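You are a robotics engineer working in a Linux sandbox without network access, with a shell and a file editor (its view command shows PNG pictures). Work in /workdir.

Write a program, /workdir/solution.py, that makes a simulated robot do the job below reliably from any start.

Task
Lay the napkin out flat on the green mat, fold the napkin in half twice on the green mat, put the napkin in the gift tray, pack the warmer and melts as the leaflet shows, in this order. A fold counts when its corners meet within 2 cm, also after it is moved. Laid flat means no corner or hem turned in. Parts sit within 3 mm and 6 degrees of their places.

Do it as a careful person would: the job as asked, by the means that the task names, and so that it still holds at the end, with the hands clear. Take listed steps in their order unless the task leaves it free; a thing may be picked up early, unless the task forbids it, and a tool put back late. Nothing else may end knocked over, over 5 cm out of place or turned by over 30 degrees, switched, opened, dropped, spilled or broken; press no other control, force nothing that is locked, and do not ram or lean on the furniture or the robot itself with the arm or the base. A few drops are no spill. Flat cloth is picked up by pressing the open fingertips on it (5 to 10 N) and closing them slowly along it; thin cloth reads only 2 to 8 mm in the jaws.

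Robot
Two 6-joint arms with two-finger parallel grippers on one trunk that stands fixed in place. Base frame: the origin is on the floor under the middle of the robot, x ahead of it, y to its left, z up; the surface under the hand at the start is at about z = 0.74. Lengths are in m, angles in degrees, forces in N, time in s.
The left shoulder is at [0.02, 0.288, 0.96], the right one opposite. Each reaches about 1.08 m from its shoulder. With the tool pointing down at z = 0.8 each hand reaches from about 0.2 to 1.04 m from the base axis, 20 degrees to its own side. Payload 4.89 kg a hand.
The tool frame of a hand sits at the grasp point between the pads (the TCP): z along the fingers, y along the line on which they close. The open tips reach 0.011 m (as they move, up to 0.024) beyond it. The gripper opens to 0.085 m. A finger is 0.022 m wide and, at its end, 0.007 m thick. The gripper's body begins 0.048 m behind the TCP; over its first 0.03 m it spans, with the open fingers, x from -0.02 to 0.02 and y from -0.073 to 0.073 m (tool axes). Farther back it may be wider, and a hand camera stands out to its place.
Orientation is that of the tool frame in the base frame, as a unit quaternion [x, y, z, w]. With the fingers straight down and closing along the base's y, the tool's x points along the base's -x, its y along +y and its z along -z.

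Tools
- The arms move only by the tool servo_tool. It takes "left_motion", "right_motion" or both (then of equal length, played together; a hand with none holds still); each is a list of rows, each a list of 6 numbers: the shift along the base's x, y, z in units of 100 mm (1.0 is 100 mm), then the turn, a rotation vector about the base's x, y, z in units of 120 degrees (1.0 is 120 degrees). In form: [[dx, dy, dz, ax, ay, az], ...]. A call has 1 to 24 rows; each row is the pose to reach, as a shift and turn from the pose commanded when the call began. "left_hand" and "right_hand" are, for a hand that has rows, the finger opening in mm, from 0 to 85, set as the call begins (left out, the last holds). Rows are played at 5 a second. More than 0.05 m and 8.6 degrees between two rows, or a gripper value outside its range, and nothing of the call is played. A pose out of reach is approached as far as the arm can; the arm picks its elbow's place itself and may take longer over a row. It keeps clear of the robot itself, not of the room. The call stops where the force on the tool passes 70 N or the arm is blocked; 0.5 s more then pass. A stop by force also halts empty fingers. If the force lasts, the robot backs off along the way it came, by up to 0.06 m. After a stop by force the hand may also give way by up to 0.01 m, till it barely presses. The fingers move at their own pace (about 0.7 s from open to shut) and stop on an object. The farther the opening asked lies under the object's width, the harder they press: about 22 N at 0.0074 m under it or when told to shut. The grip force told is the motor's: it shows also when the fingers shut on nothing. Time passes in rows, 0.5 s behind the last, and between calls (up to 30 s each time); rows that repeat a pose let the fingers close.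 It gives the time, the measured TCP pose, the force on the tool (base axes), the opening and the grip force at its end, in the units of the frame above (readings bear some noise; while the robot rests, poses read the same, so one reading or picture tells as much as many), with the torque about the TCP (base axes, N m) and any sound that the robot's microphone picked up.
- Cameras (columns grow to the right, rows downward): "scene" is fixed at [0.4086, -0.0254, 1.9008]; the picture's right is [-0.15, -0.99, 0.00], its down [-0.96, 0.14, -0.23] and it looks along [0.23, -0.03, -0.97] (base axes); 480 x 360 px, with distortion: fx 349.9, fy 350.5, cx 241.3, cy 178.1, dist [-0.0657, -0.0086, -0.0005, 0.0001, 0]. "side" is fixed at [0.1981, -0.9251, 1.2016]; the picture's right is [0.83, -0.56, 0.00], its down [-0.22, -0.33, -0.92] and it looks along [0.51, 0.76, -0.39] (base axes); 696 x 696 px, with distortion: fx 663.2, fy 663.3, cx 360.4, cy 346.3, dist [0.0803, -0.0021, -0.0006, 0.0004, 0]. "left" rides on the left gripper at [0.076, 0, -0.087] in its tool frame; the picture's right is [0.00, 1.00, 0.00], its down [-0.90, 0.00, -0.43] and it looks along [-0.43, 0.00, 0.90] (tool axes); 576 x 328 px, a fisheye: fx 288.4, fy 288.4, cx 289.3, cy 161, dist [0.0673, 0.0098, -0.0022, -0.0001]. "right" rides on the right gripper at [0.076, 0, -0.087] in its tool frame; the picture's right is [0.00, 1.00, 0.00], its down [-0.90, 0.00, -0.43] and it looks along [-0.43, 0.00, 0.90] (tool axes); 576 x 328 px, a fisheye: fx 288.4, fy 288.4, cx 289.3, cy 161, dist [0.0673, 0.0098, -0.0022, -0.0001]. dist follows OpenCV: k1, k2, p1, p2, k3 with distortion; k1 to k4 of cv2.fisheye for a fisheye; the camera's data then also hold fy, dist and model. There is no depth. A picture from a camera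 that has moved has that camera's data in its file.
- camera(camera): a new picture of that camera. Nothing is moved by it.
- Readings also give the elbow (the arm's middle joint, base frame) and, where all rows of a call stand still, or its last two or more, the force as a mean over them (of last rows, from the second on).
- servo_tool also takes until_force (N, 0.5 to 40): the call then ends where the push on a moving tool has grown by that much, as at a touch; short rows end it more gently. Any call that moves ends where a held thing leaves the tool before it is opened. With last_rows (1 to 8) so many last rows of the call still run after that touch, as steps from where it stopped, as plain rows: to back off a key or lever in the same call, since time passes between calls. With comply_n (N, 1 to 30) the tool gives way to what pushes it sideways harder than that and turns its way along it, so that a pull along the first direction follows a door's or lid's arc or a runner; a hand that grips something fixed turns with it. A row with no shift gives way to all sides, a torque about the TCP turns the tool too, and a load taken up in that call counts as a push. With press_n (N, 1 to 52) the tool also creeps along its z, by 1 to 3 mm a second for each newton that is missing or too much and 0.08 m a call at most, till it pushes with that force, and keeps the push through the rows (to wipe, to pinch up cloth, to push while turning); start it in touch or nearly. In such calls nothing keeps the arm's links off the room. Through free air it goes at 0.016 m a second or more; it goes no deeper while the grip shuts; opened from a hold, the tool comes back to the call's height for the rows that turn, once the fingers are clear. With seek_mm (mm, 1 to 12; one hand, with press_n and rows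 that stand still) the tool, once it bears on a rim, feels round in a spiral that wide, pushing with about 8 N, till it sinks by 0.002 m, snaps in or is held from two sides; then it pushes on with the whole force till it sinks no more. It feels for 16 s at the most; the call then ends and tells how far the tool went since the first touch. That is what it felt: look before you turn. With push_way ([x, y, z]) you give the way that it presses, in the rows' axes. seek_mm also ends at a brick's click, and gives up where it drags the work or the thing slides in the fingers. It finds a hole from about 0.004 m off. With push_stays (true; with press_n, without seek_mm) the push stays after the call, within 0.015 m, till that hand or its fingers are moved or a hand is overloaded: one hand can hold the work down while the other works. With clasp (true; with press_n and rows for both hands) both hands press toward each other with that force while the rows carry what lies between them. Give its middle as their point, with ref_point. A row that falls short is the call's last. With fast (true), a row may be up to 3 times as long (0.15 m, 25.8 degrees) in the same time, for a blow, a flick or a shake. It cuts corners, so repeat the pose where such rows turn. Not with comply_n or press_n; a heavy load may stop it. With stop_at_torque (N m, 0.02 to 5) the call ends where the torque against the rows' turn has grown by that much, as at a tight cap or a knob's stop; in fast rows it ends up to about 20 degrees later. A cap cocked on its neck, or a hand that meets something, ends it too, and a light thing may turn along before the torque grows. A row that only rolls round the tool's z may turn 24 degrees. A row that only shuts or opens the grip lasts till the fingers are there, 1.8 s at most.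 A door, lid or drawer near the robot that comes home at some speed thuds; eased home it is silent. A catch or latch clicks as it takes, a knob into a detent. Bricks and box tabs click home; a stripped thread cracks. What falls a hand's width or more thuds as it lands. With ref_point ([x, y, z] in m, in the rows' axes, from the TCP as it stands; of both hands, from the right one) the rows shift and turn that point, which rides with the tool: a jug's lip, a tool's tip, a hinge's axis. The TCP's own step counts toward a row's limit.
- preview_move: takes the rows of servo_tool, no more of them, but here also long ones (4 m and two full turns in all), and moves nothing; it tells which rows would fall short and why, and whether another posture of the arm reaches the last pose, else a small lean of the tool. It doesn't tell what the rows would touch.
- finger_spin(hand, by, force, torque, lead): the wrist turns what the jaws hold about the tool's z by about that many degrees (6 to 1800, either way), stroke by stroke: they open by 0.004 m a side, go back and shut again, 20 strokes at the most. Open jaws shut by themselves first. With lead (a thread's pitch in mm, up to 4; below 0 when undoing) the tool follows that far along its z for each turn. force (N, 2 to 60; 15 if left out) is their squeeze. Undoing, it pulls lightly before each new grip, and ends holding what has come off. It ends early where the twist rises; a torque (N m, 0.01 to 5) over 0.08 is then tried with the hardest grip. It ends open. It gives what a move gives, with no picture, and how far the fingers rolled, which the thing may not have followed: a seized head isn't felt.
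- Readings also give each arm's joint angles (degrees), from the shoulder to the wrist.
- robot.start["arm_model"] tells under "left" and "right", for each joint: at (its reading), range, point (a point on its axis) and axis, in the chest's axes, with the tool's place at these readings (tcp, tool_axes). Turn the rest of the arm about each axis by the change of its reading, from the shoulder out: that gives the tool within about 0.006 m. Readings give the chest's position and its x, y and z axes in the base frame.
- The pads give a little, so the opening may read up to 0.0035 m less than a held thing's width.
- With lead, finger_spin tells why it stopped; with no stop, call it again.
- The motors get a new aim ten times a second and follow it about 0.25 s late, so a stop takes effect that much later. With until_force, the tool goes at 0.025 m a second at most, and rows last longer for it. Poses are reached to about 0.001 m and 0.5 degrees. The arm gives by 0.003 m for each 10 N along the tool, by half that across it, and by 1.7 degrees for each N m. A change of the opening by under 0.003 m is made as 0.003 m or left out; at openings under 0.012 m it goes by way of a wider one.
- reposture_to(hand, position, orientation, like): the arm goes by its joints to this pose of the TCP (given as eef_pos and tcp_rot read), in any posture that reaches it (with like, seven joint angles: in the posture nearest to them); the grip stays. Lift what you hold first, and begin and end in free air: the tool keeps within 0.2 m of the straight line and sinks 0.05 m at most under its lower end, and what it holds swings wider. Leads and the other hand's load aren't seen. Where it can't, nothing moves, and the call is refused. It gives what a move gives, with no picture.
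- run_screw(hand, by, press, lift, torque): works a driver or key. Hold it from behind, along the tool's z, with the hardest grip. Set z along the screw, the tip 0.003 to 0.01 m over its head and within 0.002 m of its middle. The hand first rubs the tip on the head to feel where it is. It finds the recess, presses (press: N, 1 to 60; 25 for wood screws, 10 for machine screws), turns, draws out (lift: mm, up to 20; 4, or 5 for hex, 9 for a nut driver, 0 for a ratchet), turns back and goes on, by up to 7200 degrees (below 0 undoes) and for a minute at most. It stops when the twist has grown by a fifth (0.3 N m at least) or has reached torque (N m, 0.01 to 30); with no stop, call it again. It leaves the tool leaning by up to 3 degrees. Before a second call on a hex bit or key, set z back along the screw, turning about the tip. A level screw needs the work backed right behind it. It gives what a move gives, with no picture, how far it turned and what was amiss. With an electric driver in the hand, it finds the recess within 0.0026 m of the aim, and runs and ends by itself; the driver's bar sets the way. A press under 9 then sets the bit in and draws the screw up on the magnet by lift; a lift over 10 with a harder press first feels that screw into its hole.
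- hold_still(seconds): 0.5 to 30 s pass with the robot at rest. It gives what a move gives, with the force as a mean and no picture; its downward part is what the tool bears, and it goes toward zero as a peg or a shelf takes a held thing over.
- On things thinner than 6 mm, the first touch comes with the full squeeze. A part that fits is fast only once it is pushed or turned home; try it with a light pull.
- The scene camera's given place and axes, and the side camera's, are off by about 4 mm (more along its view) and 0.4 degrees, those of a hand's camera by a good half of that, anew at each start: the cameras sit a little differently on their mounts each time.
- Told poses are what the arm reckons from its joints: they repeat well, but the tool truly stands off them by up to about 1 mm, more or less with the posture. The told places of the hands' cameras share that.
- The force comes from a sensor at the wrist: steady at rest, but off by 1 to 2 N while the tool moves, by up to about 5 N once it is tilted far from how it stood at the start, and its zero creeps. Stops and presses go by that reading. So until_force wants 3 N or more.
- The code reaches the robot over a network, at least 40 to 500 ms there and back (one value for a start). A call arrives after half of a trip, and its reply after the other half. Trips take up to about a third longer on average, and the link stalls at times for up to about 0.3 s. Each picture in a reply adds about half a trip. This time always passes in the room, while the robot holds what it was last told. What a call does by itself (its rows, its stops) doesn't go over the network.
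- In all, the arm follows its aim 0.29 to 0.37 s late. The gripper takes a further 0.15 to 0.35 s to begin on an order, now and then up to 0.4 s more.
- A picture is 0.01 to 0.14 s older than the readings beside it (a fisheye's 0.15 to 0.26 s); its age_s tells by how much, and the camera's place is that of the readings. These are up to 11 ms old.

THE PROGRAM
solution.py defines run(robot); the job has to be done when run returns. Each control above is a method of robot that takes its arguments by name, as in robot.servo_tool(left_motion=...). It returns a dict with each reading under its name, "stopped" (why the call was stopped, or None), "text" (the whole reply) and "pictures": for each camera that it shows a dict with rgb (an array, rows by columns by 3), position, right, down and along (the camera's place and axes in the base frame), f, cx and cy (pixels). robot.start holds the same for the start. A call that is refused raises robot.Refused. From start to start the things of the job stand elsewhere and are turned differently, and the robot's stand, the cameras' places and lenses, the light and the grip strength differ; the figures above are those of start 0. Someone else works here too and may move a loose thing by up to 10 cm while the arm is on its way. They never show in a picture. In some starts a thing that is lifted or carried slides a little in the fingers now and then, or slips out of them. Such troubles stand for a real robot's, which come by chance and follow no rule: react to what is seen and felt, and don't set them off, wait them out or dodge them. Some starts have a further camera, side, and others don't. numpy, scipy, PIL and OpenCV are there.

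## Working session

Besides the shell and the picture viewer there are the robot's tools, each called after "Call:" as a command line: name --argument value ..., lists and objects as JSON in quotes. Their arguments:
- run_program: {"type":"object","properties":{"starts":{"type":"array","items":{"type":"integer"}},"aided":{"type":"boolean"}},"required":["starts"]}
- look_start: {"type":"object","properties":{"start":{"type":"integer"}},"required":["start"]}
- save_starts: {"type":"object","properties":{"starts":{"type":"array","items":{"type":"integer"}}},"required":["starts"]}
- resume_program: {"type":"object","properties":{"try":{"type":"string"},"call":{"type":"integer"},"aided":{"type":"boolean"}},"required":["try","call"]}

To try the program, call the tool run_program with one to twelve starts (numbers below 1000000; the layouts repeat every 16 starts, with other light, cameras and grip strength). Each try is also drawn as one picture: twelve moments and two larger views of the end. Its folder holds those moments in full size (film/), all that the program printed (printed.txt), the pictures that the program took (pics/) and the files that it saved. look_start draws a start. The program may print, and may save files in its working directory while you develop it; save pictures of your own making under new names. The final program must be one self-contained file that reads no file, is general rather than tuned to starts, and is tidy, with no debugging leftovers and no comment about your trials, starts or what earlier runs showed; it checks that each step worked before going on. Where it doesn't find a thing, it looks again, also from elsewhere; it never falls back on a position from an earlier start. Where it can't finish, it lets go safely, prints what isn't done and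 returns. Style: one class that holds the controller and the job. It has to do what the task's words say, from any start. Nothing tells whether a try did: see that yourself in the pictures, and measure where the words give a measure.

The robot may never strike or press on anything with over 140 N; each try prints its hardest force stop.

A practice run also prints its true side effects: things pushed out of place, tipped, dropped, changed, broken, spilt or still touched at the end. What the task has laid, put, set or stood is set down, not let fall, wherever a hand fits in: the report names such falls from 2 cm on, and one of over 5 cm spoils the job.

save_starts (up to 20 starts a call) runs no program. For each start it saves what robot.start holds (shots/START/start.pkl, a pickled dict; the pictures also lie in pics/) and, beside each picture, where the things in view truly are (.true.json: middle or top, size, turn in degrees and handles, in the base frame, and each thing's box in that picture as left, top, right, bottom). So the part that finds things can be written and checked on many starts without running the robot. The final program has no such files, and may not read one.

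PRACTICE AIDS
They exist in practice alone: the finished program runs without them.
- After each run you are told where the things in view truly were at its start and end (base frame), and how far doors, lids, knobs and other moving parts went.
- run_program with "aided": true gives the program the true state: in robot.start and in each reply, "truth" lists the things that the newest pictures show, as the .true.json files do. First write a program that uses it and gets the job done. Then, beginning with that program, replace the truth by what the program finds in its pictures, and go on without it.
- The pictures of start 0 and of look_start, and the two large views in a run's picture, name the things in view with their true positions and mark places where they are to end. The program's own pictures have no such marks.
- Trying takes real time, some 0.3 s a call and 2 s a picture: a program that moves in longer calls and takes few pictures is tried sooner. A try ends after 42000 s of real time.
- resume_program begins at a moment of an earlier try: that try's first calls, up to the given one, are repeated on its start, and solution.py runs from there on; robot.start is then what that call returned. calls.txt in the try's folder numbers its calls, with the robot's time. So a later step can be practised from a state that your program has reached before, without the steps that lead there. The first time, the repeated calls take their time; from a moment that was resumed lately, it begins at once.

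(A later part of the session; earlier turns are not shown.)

View /workdir/v/a.png

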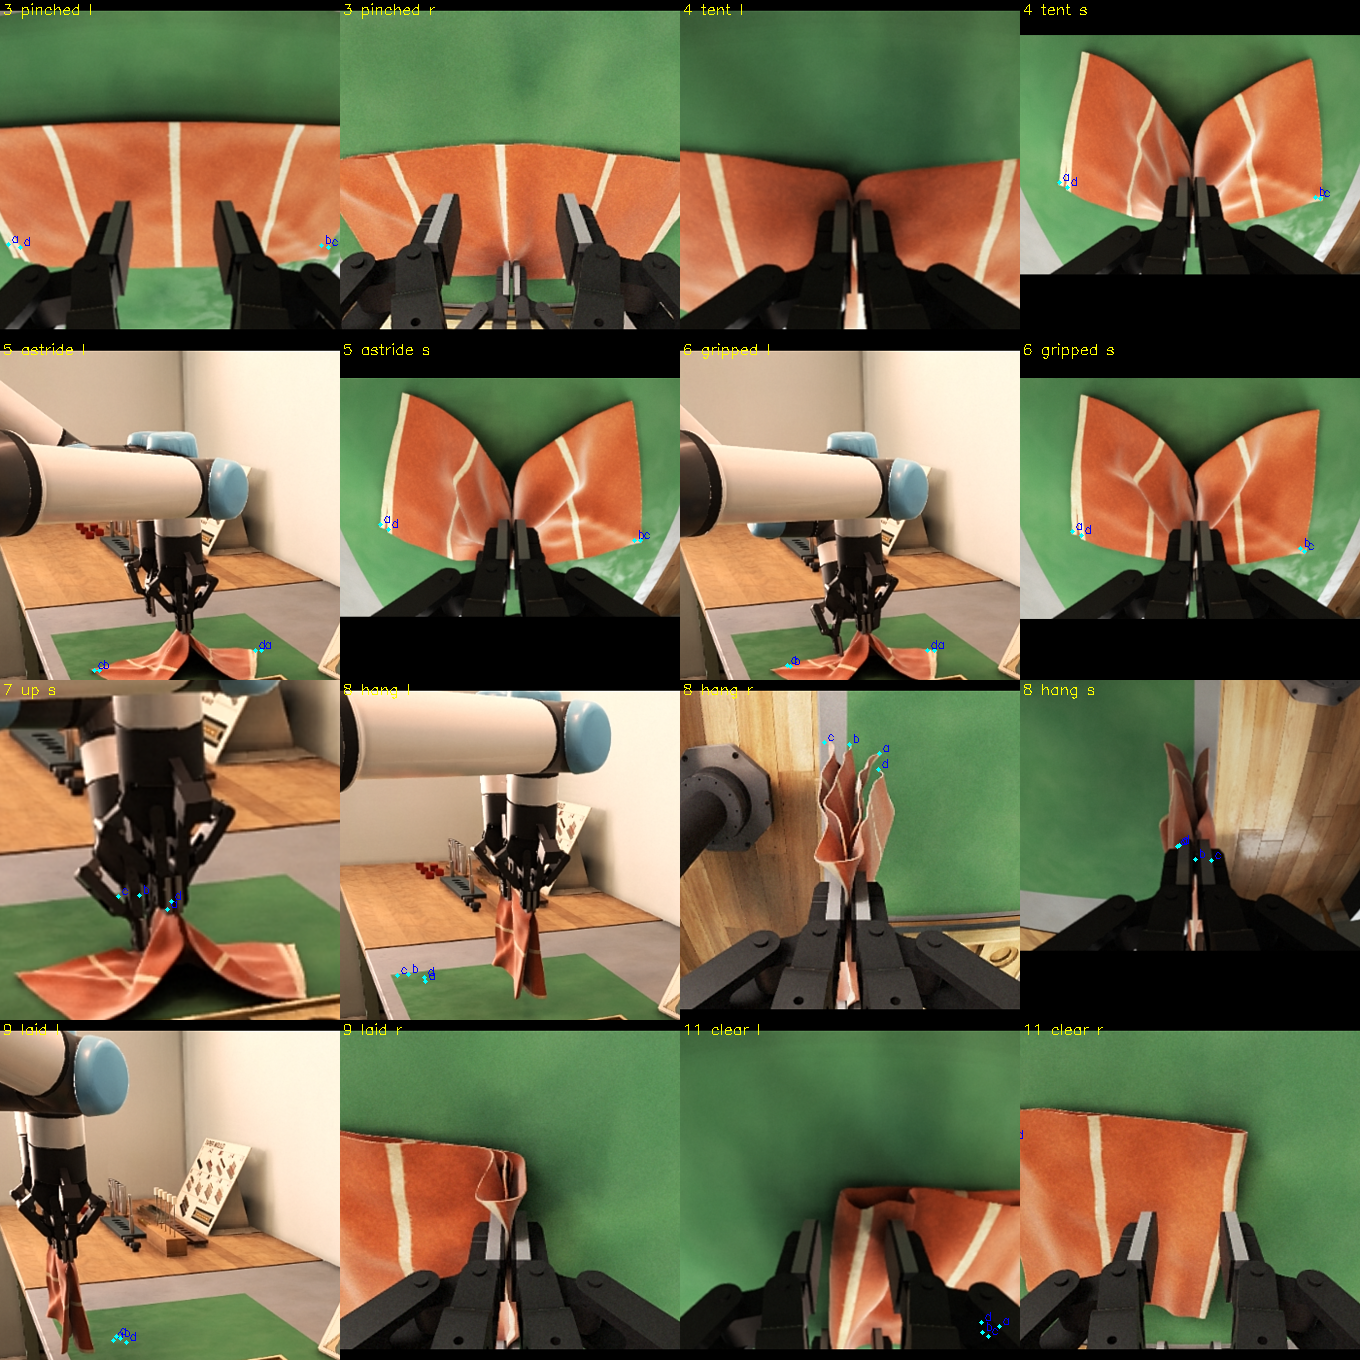

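```bash
cd /workdir; ls; cat mk.sh; wc -l src/*.py
```

```text
cc.py
crop.py
ds.py
err.json
err2.json
fake.py
fq.py
ft.py
ft2.py
geo.py
lefts.py
lg.sh
lib.py
mk.sh
mont.py
old
p1.py
p2.py
p3.py
p4.py
p5.py
p6.py
p7.py
p8.py
pick.py
pics
pk.py
runs
sh.py
shots
show.py
sidecrop.py
sides.py
solution.py
sq.py
src
st.py
start0
strip.py
sub.py
t1.py
t2.py
t3.py
t4.py
t5.py
t6.py
tail_notes.py
tip2.py
tipcrop.py
tips1.py
v
#!/bin/sh
cd /workdir; python3 - "$1" <<'P'
import sys,ast
r=lambda n: open(f'src/{n}.py').read()
h=r('a_head'); i=h.index('\n\ndef unit'); p=r('a2_parts'); j=p.index('\n\ndef circle')
import os
s=h[:i]+p[:j]+h[i:].rstrip('\n')+'\n'+p[j:]+''.join(r(n) for n in ('b_motion','c_cloth_vision','d_cloth','e_parts_vision','f_pack','g_job') if os.path.exists(f'src/{n}.py'))
if sys.argv[1]!='final': s+=r('z_dev')+r('x_common')+r(sys.argv[1])
ast.parse(s); open('solution.py','w').write(s)
P
   175 src/a2_parts.py
    97 src/a_head.py
   137 src/b_motion.py
   126 src/c_cloth_vision.py
   496 src/d_cloth.py
    95 src/e_parts_vision.py
   272 src/f_pack.py
    83 src/g_job.py
     5 src/run1.py
    35 src/run10.py
    31 src/run11.py
    13 src/run12.py
    34 src/run13.py
    36 src/run14.py
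    30 src/run15.py
    15 src/run16.py
     9 src/run17.py
    30 src/run18.py
    19 src/run19.py
    28 src/run2.py
     7 src/run20.py
     6 src/run21.py
    25 src/run22.py
     9 src/run23.py
     6 src/run24.py
    37 src/run25.py
    13 src/run3.py
    19 src/run4.py
    27 src/run5.py
    26 src/run6.py
    31 src/run7.py
    33 src/run8.py
    34 src/run9.py
    70 src/x_common.py
    58 src/z_dev.py
  2167 total
```

```bash
cd /workdir; cat src/a_head.py src/b_motion.py src/c_cloth_vision.py
```

```text
"""Spread, fold and pack a napkin, then pack a melt warmer and its wax melts into a gift tray."""
from collections import namedtuple
from functools import partial

import cv2
import numpy as np
from scipy import ndimage, optimize
from scipy.spatial.transform import Rotation

HANDS = ("left", "right")
TABLE = 0.74
SHOULDER_Z = 0.96
ARM_AXIS = {"left": np.array([0.06, 0.42]), "right": np.array([0.06, -0.42])}
WRIST_TURN = 173.0     # how far a hand turns either way from the plane of its arm
TIP = 0.023            # how far nearly shut fingertips reach beyond the TCP
MAT = 0.44
NAPKIN = 0.335
INSET = 0.027          # how far from its tip a corner is pinched
NAPKIN_TIME = 1800.0   # the clock time after which the napkin is given up
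CELL = 0.0015          # metres per pixel in top views of the mat


def unit(degrees):
    return np.array([np.cos(np.radians(degrees)), np.sin(np.radians(degrees))])


def heading(v):
    return float(np.degrees(np.arctan2(v[1], v[0])))


def wrap(degrees, period=360.0):
    return (degrees + period / 2) % period - period / 2


def norm(v):
    return np.linalg.norm(v, axis=-1)


def disc(radius):
    size = 2 * int(round(radius)) + 1
    return cv2.getStructuringElement(cv2.MORPH_ELLIPSE, (size, size))


def project(pic, points):
    """Pixels at which a picture shows points of the base frame."""
    d = np.asarray(points, float) - pic["position"]
    x, y, z = d @ pic["right"], d @ pic["down"], d @ pic["along"]
    k = pic.get("dist", np.zeros(5))
    if pic.get("model") == "fisheye":
        r = np.maximum(np.hypot(x, y), 1e-9)
        t = np.arctan2(r, z)
        s = t * np.polyval([k[3], k[2], k[1], k[0], 1.0], t * t) / r
        u, v = x * s, y * s
    else:
        a, b = x / np.maximum(z, 1e-3), y / np.maximum(z, 1e-3)
        r2 = np.minimum(a * a + b * b, 1.5)
        s = np.polyval([k[4], k[1], k[0], 1.0], r2)
        u = a * s + 2 * k[2] * a * b + k[3] * (r2 + 2 * a * a)
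        v = b * s + k[2] * (r2 + 2 * b * b) + 2 * k[3] * a * b
    return np.stack([u * pic["f"] + pic["cx"], v * pic.get("fy", pic["f"]) + pic["cy"]], -1)


def grid(centre, half_x, half_y, cell):
    """The x and y of every pixel of a top view; rows run along x, columns along y."""
    xs = centre[0] + np.arange(-round(half_x / cell), round(half_x / cell) + 1) * cell
    ys = centre[1] + np.arange(-round(half_y / cell), round(half_y / cell) + 1) * cell
    return np.stack(np.meshgrid(xs, ys, indexing="ij"), -1)


def top_view(pic, xy, z):
    """The picture's colours on the level z, and which of them the camera really sees."""
    uv = project(pic, np.concatenate([xy, np.full(xy.shape[:-1] + (1,), z)], -1)).astype(np.float32)
    seen = cv2.remap(pic["free"], uv[..., 0], uv[..., 1], cv2.INTER_LINEAR) == 255
    rgb = cv2.remap(np.ascontiguousarray(pic["rgb"]), uv[..., 0], uv[..., 1], cv2.INTER_LINEAR)
    return rgb.astype(np.float32), seen


def tints(rgb):
    """Red over green and green over blue, as logarithms: they hardly change with shade."""
    logs = np.log(rgb + 8.0)
    return logs[..., 0] - logs[..., 1], logs[..., 1] - logs[..., 2]


def terracotta(rgb):
    """Which pixels have the napkin's colour, also where the red is overexposed."""
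    red, yellow = tints(rgb)
    return (red > np.interp(rgb[..., 0], [235, 252], [0.4, 0.3])) & (red > 0.75 * yellow)


def largest(mask, weight=None):
    labels, count = ndimage.label(mask)
    if not count:
        return np.zeros(mask.shape, bool)
    sizes = ndimage.sum(mask if weight is None else weight, labels, np.arange(1, count + 1))
    return labels == 1 + np.argmax(sizes)


class GiftPacker:
    """The controller and the job.

    A pose is [x, y, z, yaw, lean x, lean y]. Yaw is the heading of the hand: its camera trails
    and its jaws close across it. Lean is the level way in which the fingers point, in degrees.
    """

    def __init__(self, robot):
        self.robot = robot
        self.now = robot.start
        self.mat = None
        self.twist = {}
        self.tips_tried = []
        self.hems_tried = []
        self.camera_errors = {}
        self.tray = None
        self.loose = {}
        self.packed = []

    # ------------------------------------------------------------------ motion

    @staticmethod
    def attitude(pose):
        lean = Rotation.from_rotvec([pose[5], -pose[4], 0.0], degrees=True)
        return lean * Rotation.from_euler("yz", [180.0, pose[3]], degrees=True)

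    @staticmethod
    def facing(hand, xy):
        """The heading of the arm's plane when the hand is over xy."""
        out = xy - ARM_AXIS[hand]
        offset = np.degrees(np.arcsin(min(0.134 / norm(out), 1.0)))
        return heading(out) + (offset if hand == "left" else -offset)

    def pose(self, hand):
        place, turn = np.array(self.now[hand + "_eef_pos"]), Rotation.from_quat(self.now[hand + "_tcp_rot"])
        along = turn.apply([0.0, 0.0, 1.0])
        lean = along[:2] / max(norm(along[:2]), 1e-9) * np.degrees(np.arccos(np.clip(-along[2], -1, 1)))
        upright = Rotation.from_rotvec([-lean[1], lean[0], 0.0], degrees=True) * turn
        facing = self.facing(hand, place[:2])
        return np.array([*place, facing + wrap(heading(upright.apply([-1.0, 0.0, 0.0])) - facing), *lean])

    def width(self, hand):
        return self.now[hand + "_width"]

    def reaches(self, hand, pose):
        along = self.attitude(pose).apply([0.0, 0.0, 1.0])
        wrist = np.asarray(pose[:3]) - 0.242 * along
        out = wrist[:2] - ARM_AXIS[hand]
        pitch = np.arctan2(along[:2] @ out / norm(out), -along[2])
        radius = np.sqrt(max(out @ out - 0.134 ** 2, 0.0))
        return np.hypot(radius - 0.1 * np.cos(pitch), wrist[2] - 0.1 * np.sin(pitch) - SHOULDER_Z) < 0.802

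    def placed(self, xy, z, yaw, lean, ahead=0.0):
        """The pose that puts the point `ahead` of the TCP at xy and z."""
        pose = np.array([*xy, z, yaw, *lean])
        pose[:3] -= self.attitude(pose).apply([0.0, 0.0, ahead])
        return pose

    def aim(self, hand, xy, z, yaw=0.0, lean=(0.0, 0.0), ahead=0.0):
        """Like placed, but where the arm would fall short the hand leans outward as needed."""
        facing, out = self.facing(hand, xy), unit(heading(xy - ARM_AXIS[hand]))
        yaw = np.clip(yaw, facing - WRIST_TURN, facing + WRIST_TURN)
        for more in range(0, 62, 2):
            pose = self.placed(xy, z, yaw, np.asarray(lean) + more * out, ahead)
            if self.reaches(hand, pose):
                break
        return pose

    def raised(self, hand, z):
        pose = self.pose(hand)
        return self.aim(hand, pose[:2], max(z, pose[2]), pose[3], pose[4:])

    def call(self, name, **arguments):
        self.now = getattr(self.robot, name)(**arguments)
        return self.now["stopped"]

    def go(self, paths, speed=0.24, grip=None, **options):
        """Take the hands through lists of poses together. Returns why the move stopped, or None."""
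        paths = {hand: [self.pose(hand), *np.atleast_2d(path)] for hand, path in paths.items()}
        count = max(len(path) for path in paths.values())
        paths = {hand: np.array(path + path[-1:] * (count - len(path))) for hand, path in paths.items()}
        spans = np.full(count - 1, 1e-3)
        for path in paths.values():
            turns = Rotation.concatenate([self.attitude(pose) for pose in path])
            steps = np.diff(path, axis=0)
            angles = np.maximum(np.degrees((turns[1:] * turns[:-1].inv()).magnitude()), norm(steps[:, 3:]))
            spans = np.maximum(spans, np.maximum(norm(steps[:, :3]) / speed, angles / 40.0))
        knots = np.concatenate([[0.0], np.cumsum(spans)])
        pace = np.ones(int(np.ceil(knots[-1] / 0.2)) + (knots[-1] > 0.3))
        pace[[0, -1]] = 0.5
        times = np.cumsum(pace) / pace.sum() * knots[-1]
        poses = {hand: np.array([np.interp(times, knots, column) for column in path.T]).T
                 for hand, path in paths.items()}
        origin = {hand: path[0] for hand, path in paths.items()}
        for part in np.array_split(np.arange(len(times)), -(-len(times) // 24)):
            arguments = dict(options)
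            for hand in paths:
                back = self.attitude(origin[hand]).inv()
                arguments[hand + "_motion"] = [
                    [*((pose[:3] - origin[hand][:3]) * 10).tolist(),
                     *((self.attitude(pose) * back).as_rotvec(degrees=True) / 120).tolist()]
                    for pose in poses[hand][part]]
                if grip and hand in grip:
                    arguments[hand + "_hand"] = float(grip[hand])
                origin[hand] = poses[hand][part[-1]]
            if self.call("servo_tool", **arguments):
                return self.now["stopped"]
        short = max(norm(self.pose(hand)[:3] - path[-1, :3]) for hand, path in paths.items())
        return "fell short" if short > 0.015 else None

    def stay(self, hands, rows=1, grip=None, **options):
        """Rows that stand still: to open, shut or press."""
        for hand in hands:
            options[hand + "_motion"] = [[0.0] * 6] * rows
            if grip is not None:
                options[hand + "_hand"] = float(grip)
        return self.call("servo_tool", **options)

    def look(self, camera):
        return self.unmasked(camera, self.robot.camera(camera=camera)["pictures"][camera])

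    def unmasked(self, camera, pic):
        """The picture with "free" added: the pixels that the camera's own fingers do not cover."""
        free = np.full(pic["rgb"].shape[:2], 255, np.uint8)
        if camera in HANDS:
            pose, half = self.pose(camera), self.width(camera) / 2
            tip = 0.027 - 0.014 * (half / 0.0425) ** 3
            for side in (-1, 1):
                for x, ys, zs in ((0.013, (-0.003, 0.011), (-0.03, tip)), (0.018, (0.0, 0.018), (-0.04, tip - 0.022)),
                                  (0.022, (-0.006, 0.034), (-0.06, tip - 0.036))):
                    box = [(sx * x, side * (half + y), z) for sx in (-1, 1) for y in ys for z in zs]
                    pixels = project(pic, pose[:3] + self.attitude(pose).apply(box))
                    cv2.fillConvexPoly(free, cv2.convexHull(pixels.astype(np.int32)), 0)
        lab = cv2.cvtColor(np.asarray(pic["rgb"], np.float32) / 255, cv2.COLOR_RGB2Lab) * np.float32([0.7, 1, 1])
        pic = dict(pic, free=free, lab=cv2.GaussianBlur(lab, (0, 0), 0.7))
        return nudged(pic, self.camera_errors[camera]) if camera in self.camera_errors else pic

    # ------------------------------------------------------------------ seeing the mat and the napkin

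    @staticmethod
    def spot_mat(pics):
        """The middle of the green square, from pictures that may each show only part of it."""
        cell = 0.004
        xy = grid((0.7, 0.1), 0.55, 0.7, cell)
        votes = np.zeros(xy.shape[:2], np.float32)
        for pic in pics:
            rgb, seen = top_view(pic, xy, TABLE)
            red, yellow = tints(cv2.GaussianBlur(rgb, (0, 0), 1.0))
            green = seen & (red < -0.1) & (yellow > 0.22)
            votes += cv2.morphologyEx(green.astype(np.uint8), cv2.MORPH_OPEN, disc(2))
        side = int(round(MAT / cell)) | 1
        inside = cv2.boxFilter(np.minimum(votes, 1.0), -1, (side, side), borderType=cv2.BORDER_CONSTANT)
        if inside.max() < 0.3:
            return None
        return xy[inside > inside.max() - 0.002].mean(0)

    @staticmethod
    def napkin_mask(pic, xy, z):
        """Where the level z shows the napkin's terracotta, with the stripes between."""
        rgb, seen = top_view(pic, xy, z)
        rgb = cv2.GaussianBlur(rgb, (0, 0), 0.8)
        strong = seen & terracotta(rgb) & (rgb[..., 0] > 45)
        return cv2.morphologyEx(strong.astype(np.uint8), cv2.MORPH_CLOSE, disc(5)) > 0

    def see_cloth(self, pic):
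        """The napkin as seen from above: its mask, its area and its outline."""
        xy = grid(self.mat + (0.07, 0.08), 0.30, 0.31, CELL)
        rgb, seen = top_view(pic, xy, TABLE + 0.003)
        rgb = cv2.GaussianBlur(rgb, (0, 0), 0.8)
        red = tints(rgb)[0]
        on_mat = seen & (np.abs(xy - self.mat).max(-1) < MAT / 2 - 0.007)
        green = on_mat & (red < -0.08)
        if green.sum() < 500:
            return None
        mat_red, mat_light = np.median(red[green]), np.median(rgb[..., 1][green])
        strong = seen & (terracotta(rgb) | on_mat & (red > 0.22)) & (rgb[..., 0] > 0.3 * mat_light)
        pale = on_mat & (red > 0.2 * mat_red) & ((rgb[..., 0] > 0.95 * mat_light) | (red > 0.25))
        strong = cv2.morphologyEx(strong.astype(np.uint8), cv2.MORPH_CLOSE, disc(5)) > 0
        mask = cv2.morphologyEx((strong | pale).astype(np.uint8), cv2.MORPH_OPEN, disc(1)) > 0
        labels, count = ndimage.label(mask)
        sizes = ndimage.sum(strong & on_mat, labels, np.arange(count + 1)) * CELL ** 2
        mask = ndimage.binary_fill_holes(mask & (sizes > 0.0003)[labels])
        rim = mask & ~ndimage.binary_erosion(mask) & ndimage.binary_erosion(seen, iterations=3)
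        if rim.sum() < 20:
            return None
        return {"xy": xy, "rgb": rgb, "mask": mask, "area": mask.sum() * CELL ** 2, "outline": xy[rim]}

    @staticmethod
    def inward_at(cloth, point, radius=0.045):
        """The way from a point of the outline into the napkin, and how much of a disc there it fills."""
        near = cloth["xy"][cloth["mask"]] - point
        near = near[norm(near) < radius]
        if not len(near):
            return 0.0, 0.0
        return heading(near.mean(0)), len(near) * CELL ** 2 / (np.pi * radius ** 2)

    @staticmethod
    def edges_round(outline, tip, inward, nearest, farthest):
        """The angle between the two edges at some distance from a tip, and the point where they would meet."""
        ring = outline[(norm(outline - tip) > nearest) & (norm(outline - tip) < farthest)]
        across = (ring - tip) @ unit(inward + 90)
        edges = []
        for points in (ring[across > 0], ring[across <= 0]):
            if len(points) < 8:
                return 0.0, tip
            middle = points.mean(0)
            way = np.linalg.svd(points - middle, full_matrices=False)[2][0]
            edges.append((middle, way * np.sign(way @ (middle - tip))))
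        (first, one), (second, other) = edges
        angle = abs(wrap(heading(one) - heading(other)))
        if not 30 < angle < 150:
            return angle, tip
        return angle, first + one * np.linalg.solve(np.column_stack([one, -other]), second - first)[0]

    def corner_near(self, cloth, place, inward, within):
        """The tip of the outline near a place, and how far it is from being a plain square corner."""
        outline = cloth["outline"]
        near = outline[norm(outline - place) < within]
        if len(near) < 8:
            return None
        tip = near[np.argmin(near @ unit(inward))]
        angle = self.edges_round(outline, tip, inward, 0.008, 0.04)[0]
        wide, apex = self.edges_round(outline, tip, inward, 0.04, 0.11)
        cut = (tip - apex) @ unit(inward)
        flaw = max((angle - 90) / 24, (90 - angle) / 42, abs(wide - 90) / 16, cut / 0.011, norm(tip - apex) / 0.018)
        return {"tip": tip, "inward": inward, "angle": angle, "wide": wide, "gap": cut, "flaw": flaw, "clean": flaw < 1.35}

    @staticmethod
    def square_corner(cloth, tip, ways):
        """Where two edges meet that run along ways from about a tip. None if they are not seen."""
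        if cloth is None:
            return None
        for within in (0.025, 0.012):
            local = (cloth["outline"] - tip) @ ways.T
            edges = [local[(np.abs(local[:, 1 - k] - 0.026) < 0.016) & (np.abs(local[:, k]) < within), k] for k in (0, 1)]
            if min(map(len, edges)) < 8:
                return None
            tip = tip + [np.median(edge) for edge in edges] @ ways
        return tip

    def corners(self, cloth):
        """The four corners of a napkin that lies roughly square, counterclockwise from the near left one."""
        turn = wrap(cv2.minAreaRect(cloth["outline"].astype(np.float32) * 1000)[2], 90)
        return [self.corner_near(cloth, self.mat, inward, 1.0) for inward in turn - 45 + 90 * np.arange(4)]

    def measure(self, cloth):
        """The lengths of the four sides, and how far the outline strays from them."""
        tips = np.array([corner["tip"] for corner in self.corners(cloth)])
        sides = np.roll(tips, -1, 0) - tips
        inside = np.min([(cloth["outline"] - tip) @ unit(heading(side) + 90) for tip, side in zip(tips, sides)], 0)
        return norm(sides), np.abs(inside).max()

    def is_flat(self, cloth, slack):
        corners, (sides, stray) = self.corners(cloth), self.measure(cloth)
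        return (all(corner["clean"] and np.abs(corner["tip"] - self.mat).max() < MAT / 2 for corner in corners)
                and sides.min() > NAPKIN - 0.019 - 2 * slack and stray < 0.012 + slack
                and cloth["area"] > 0.91 * NAPKIN ** 2)

    def is_folded(self, cloth, times, slack):
        sides, stray = self.measure(cloth)
        wanted = NAPKIN / 2 * np.array([1, 2, 1, 2] if times == 1 else [1, 1, 1, 1])
        return np.abs(sides - wanted).max() < 0.024 + 2 * slack and stray < 0.014 + 0.003 * times + 2 * slack
```

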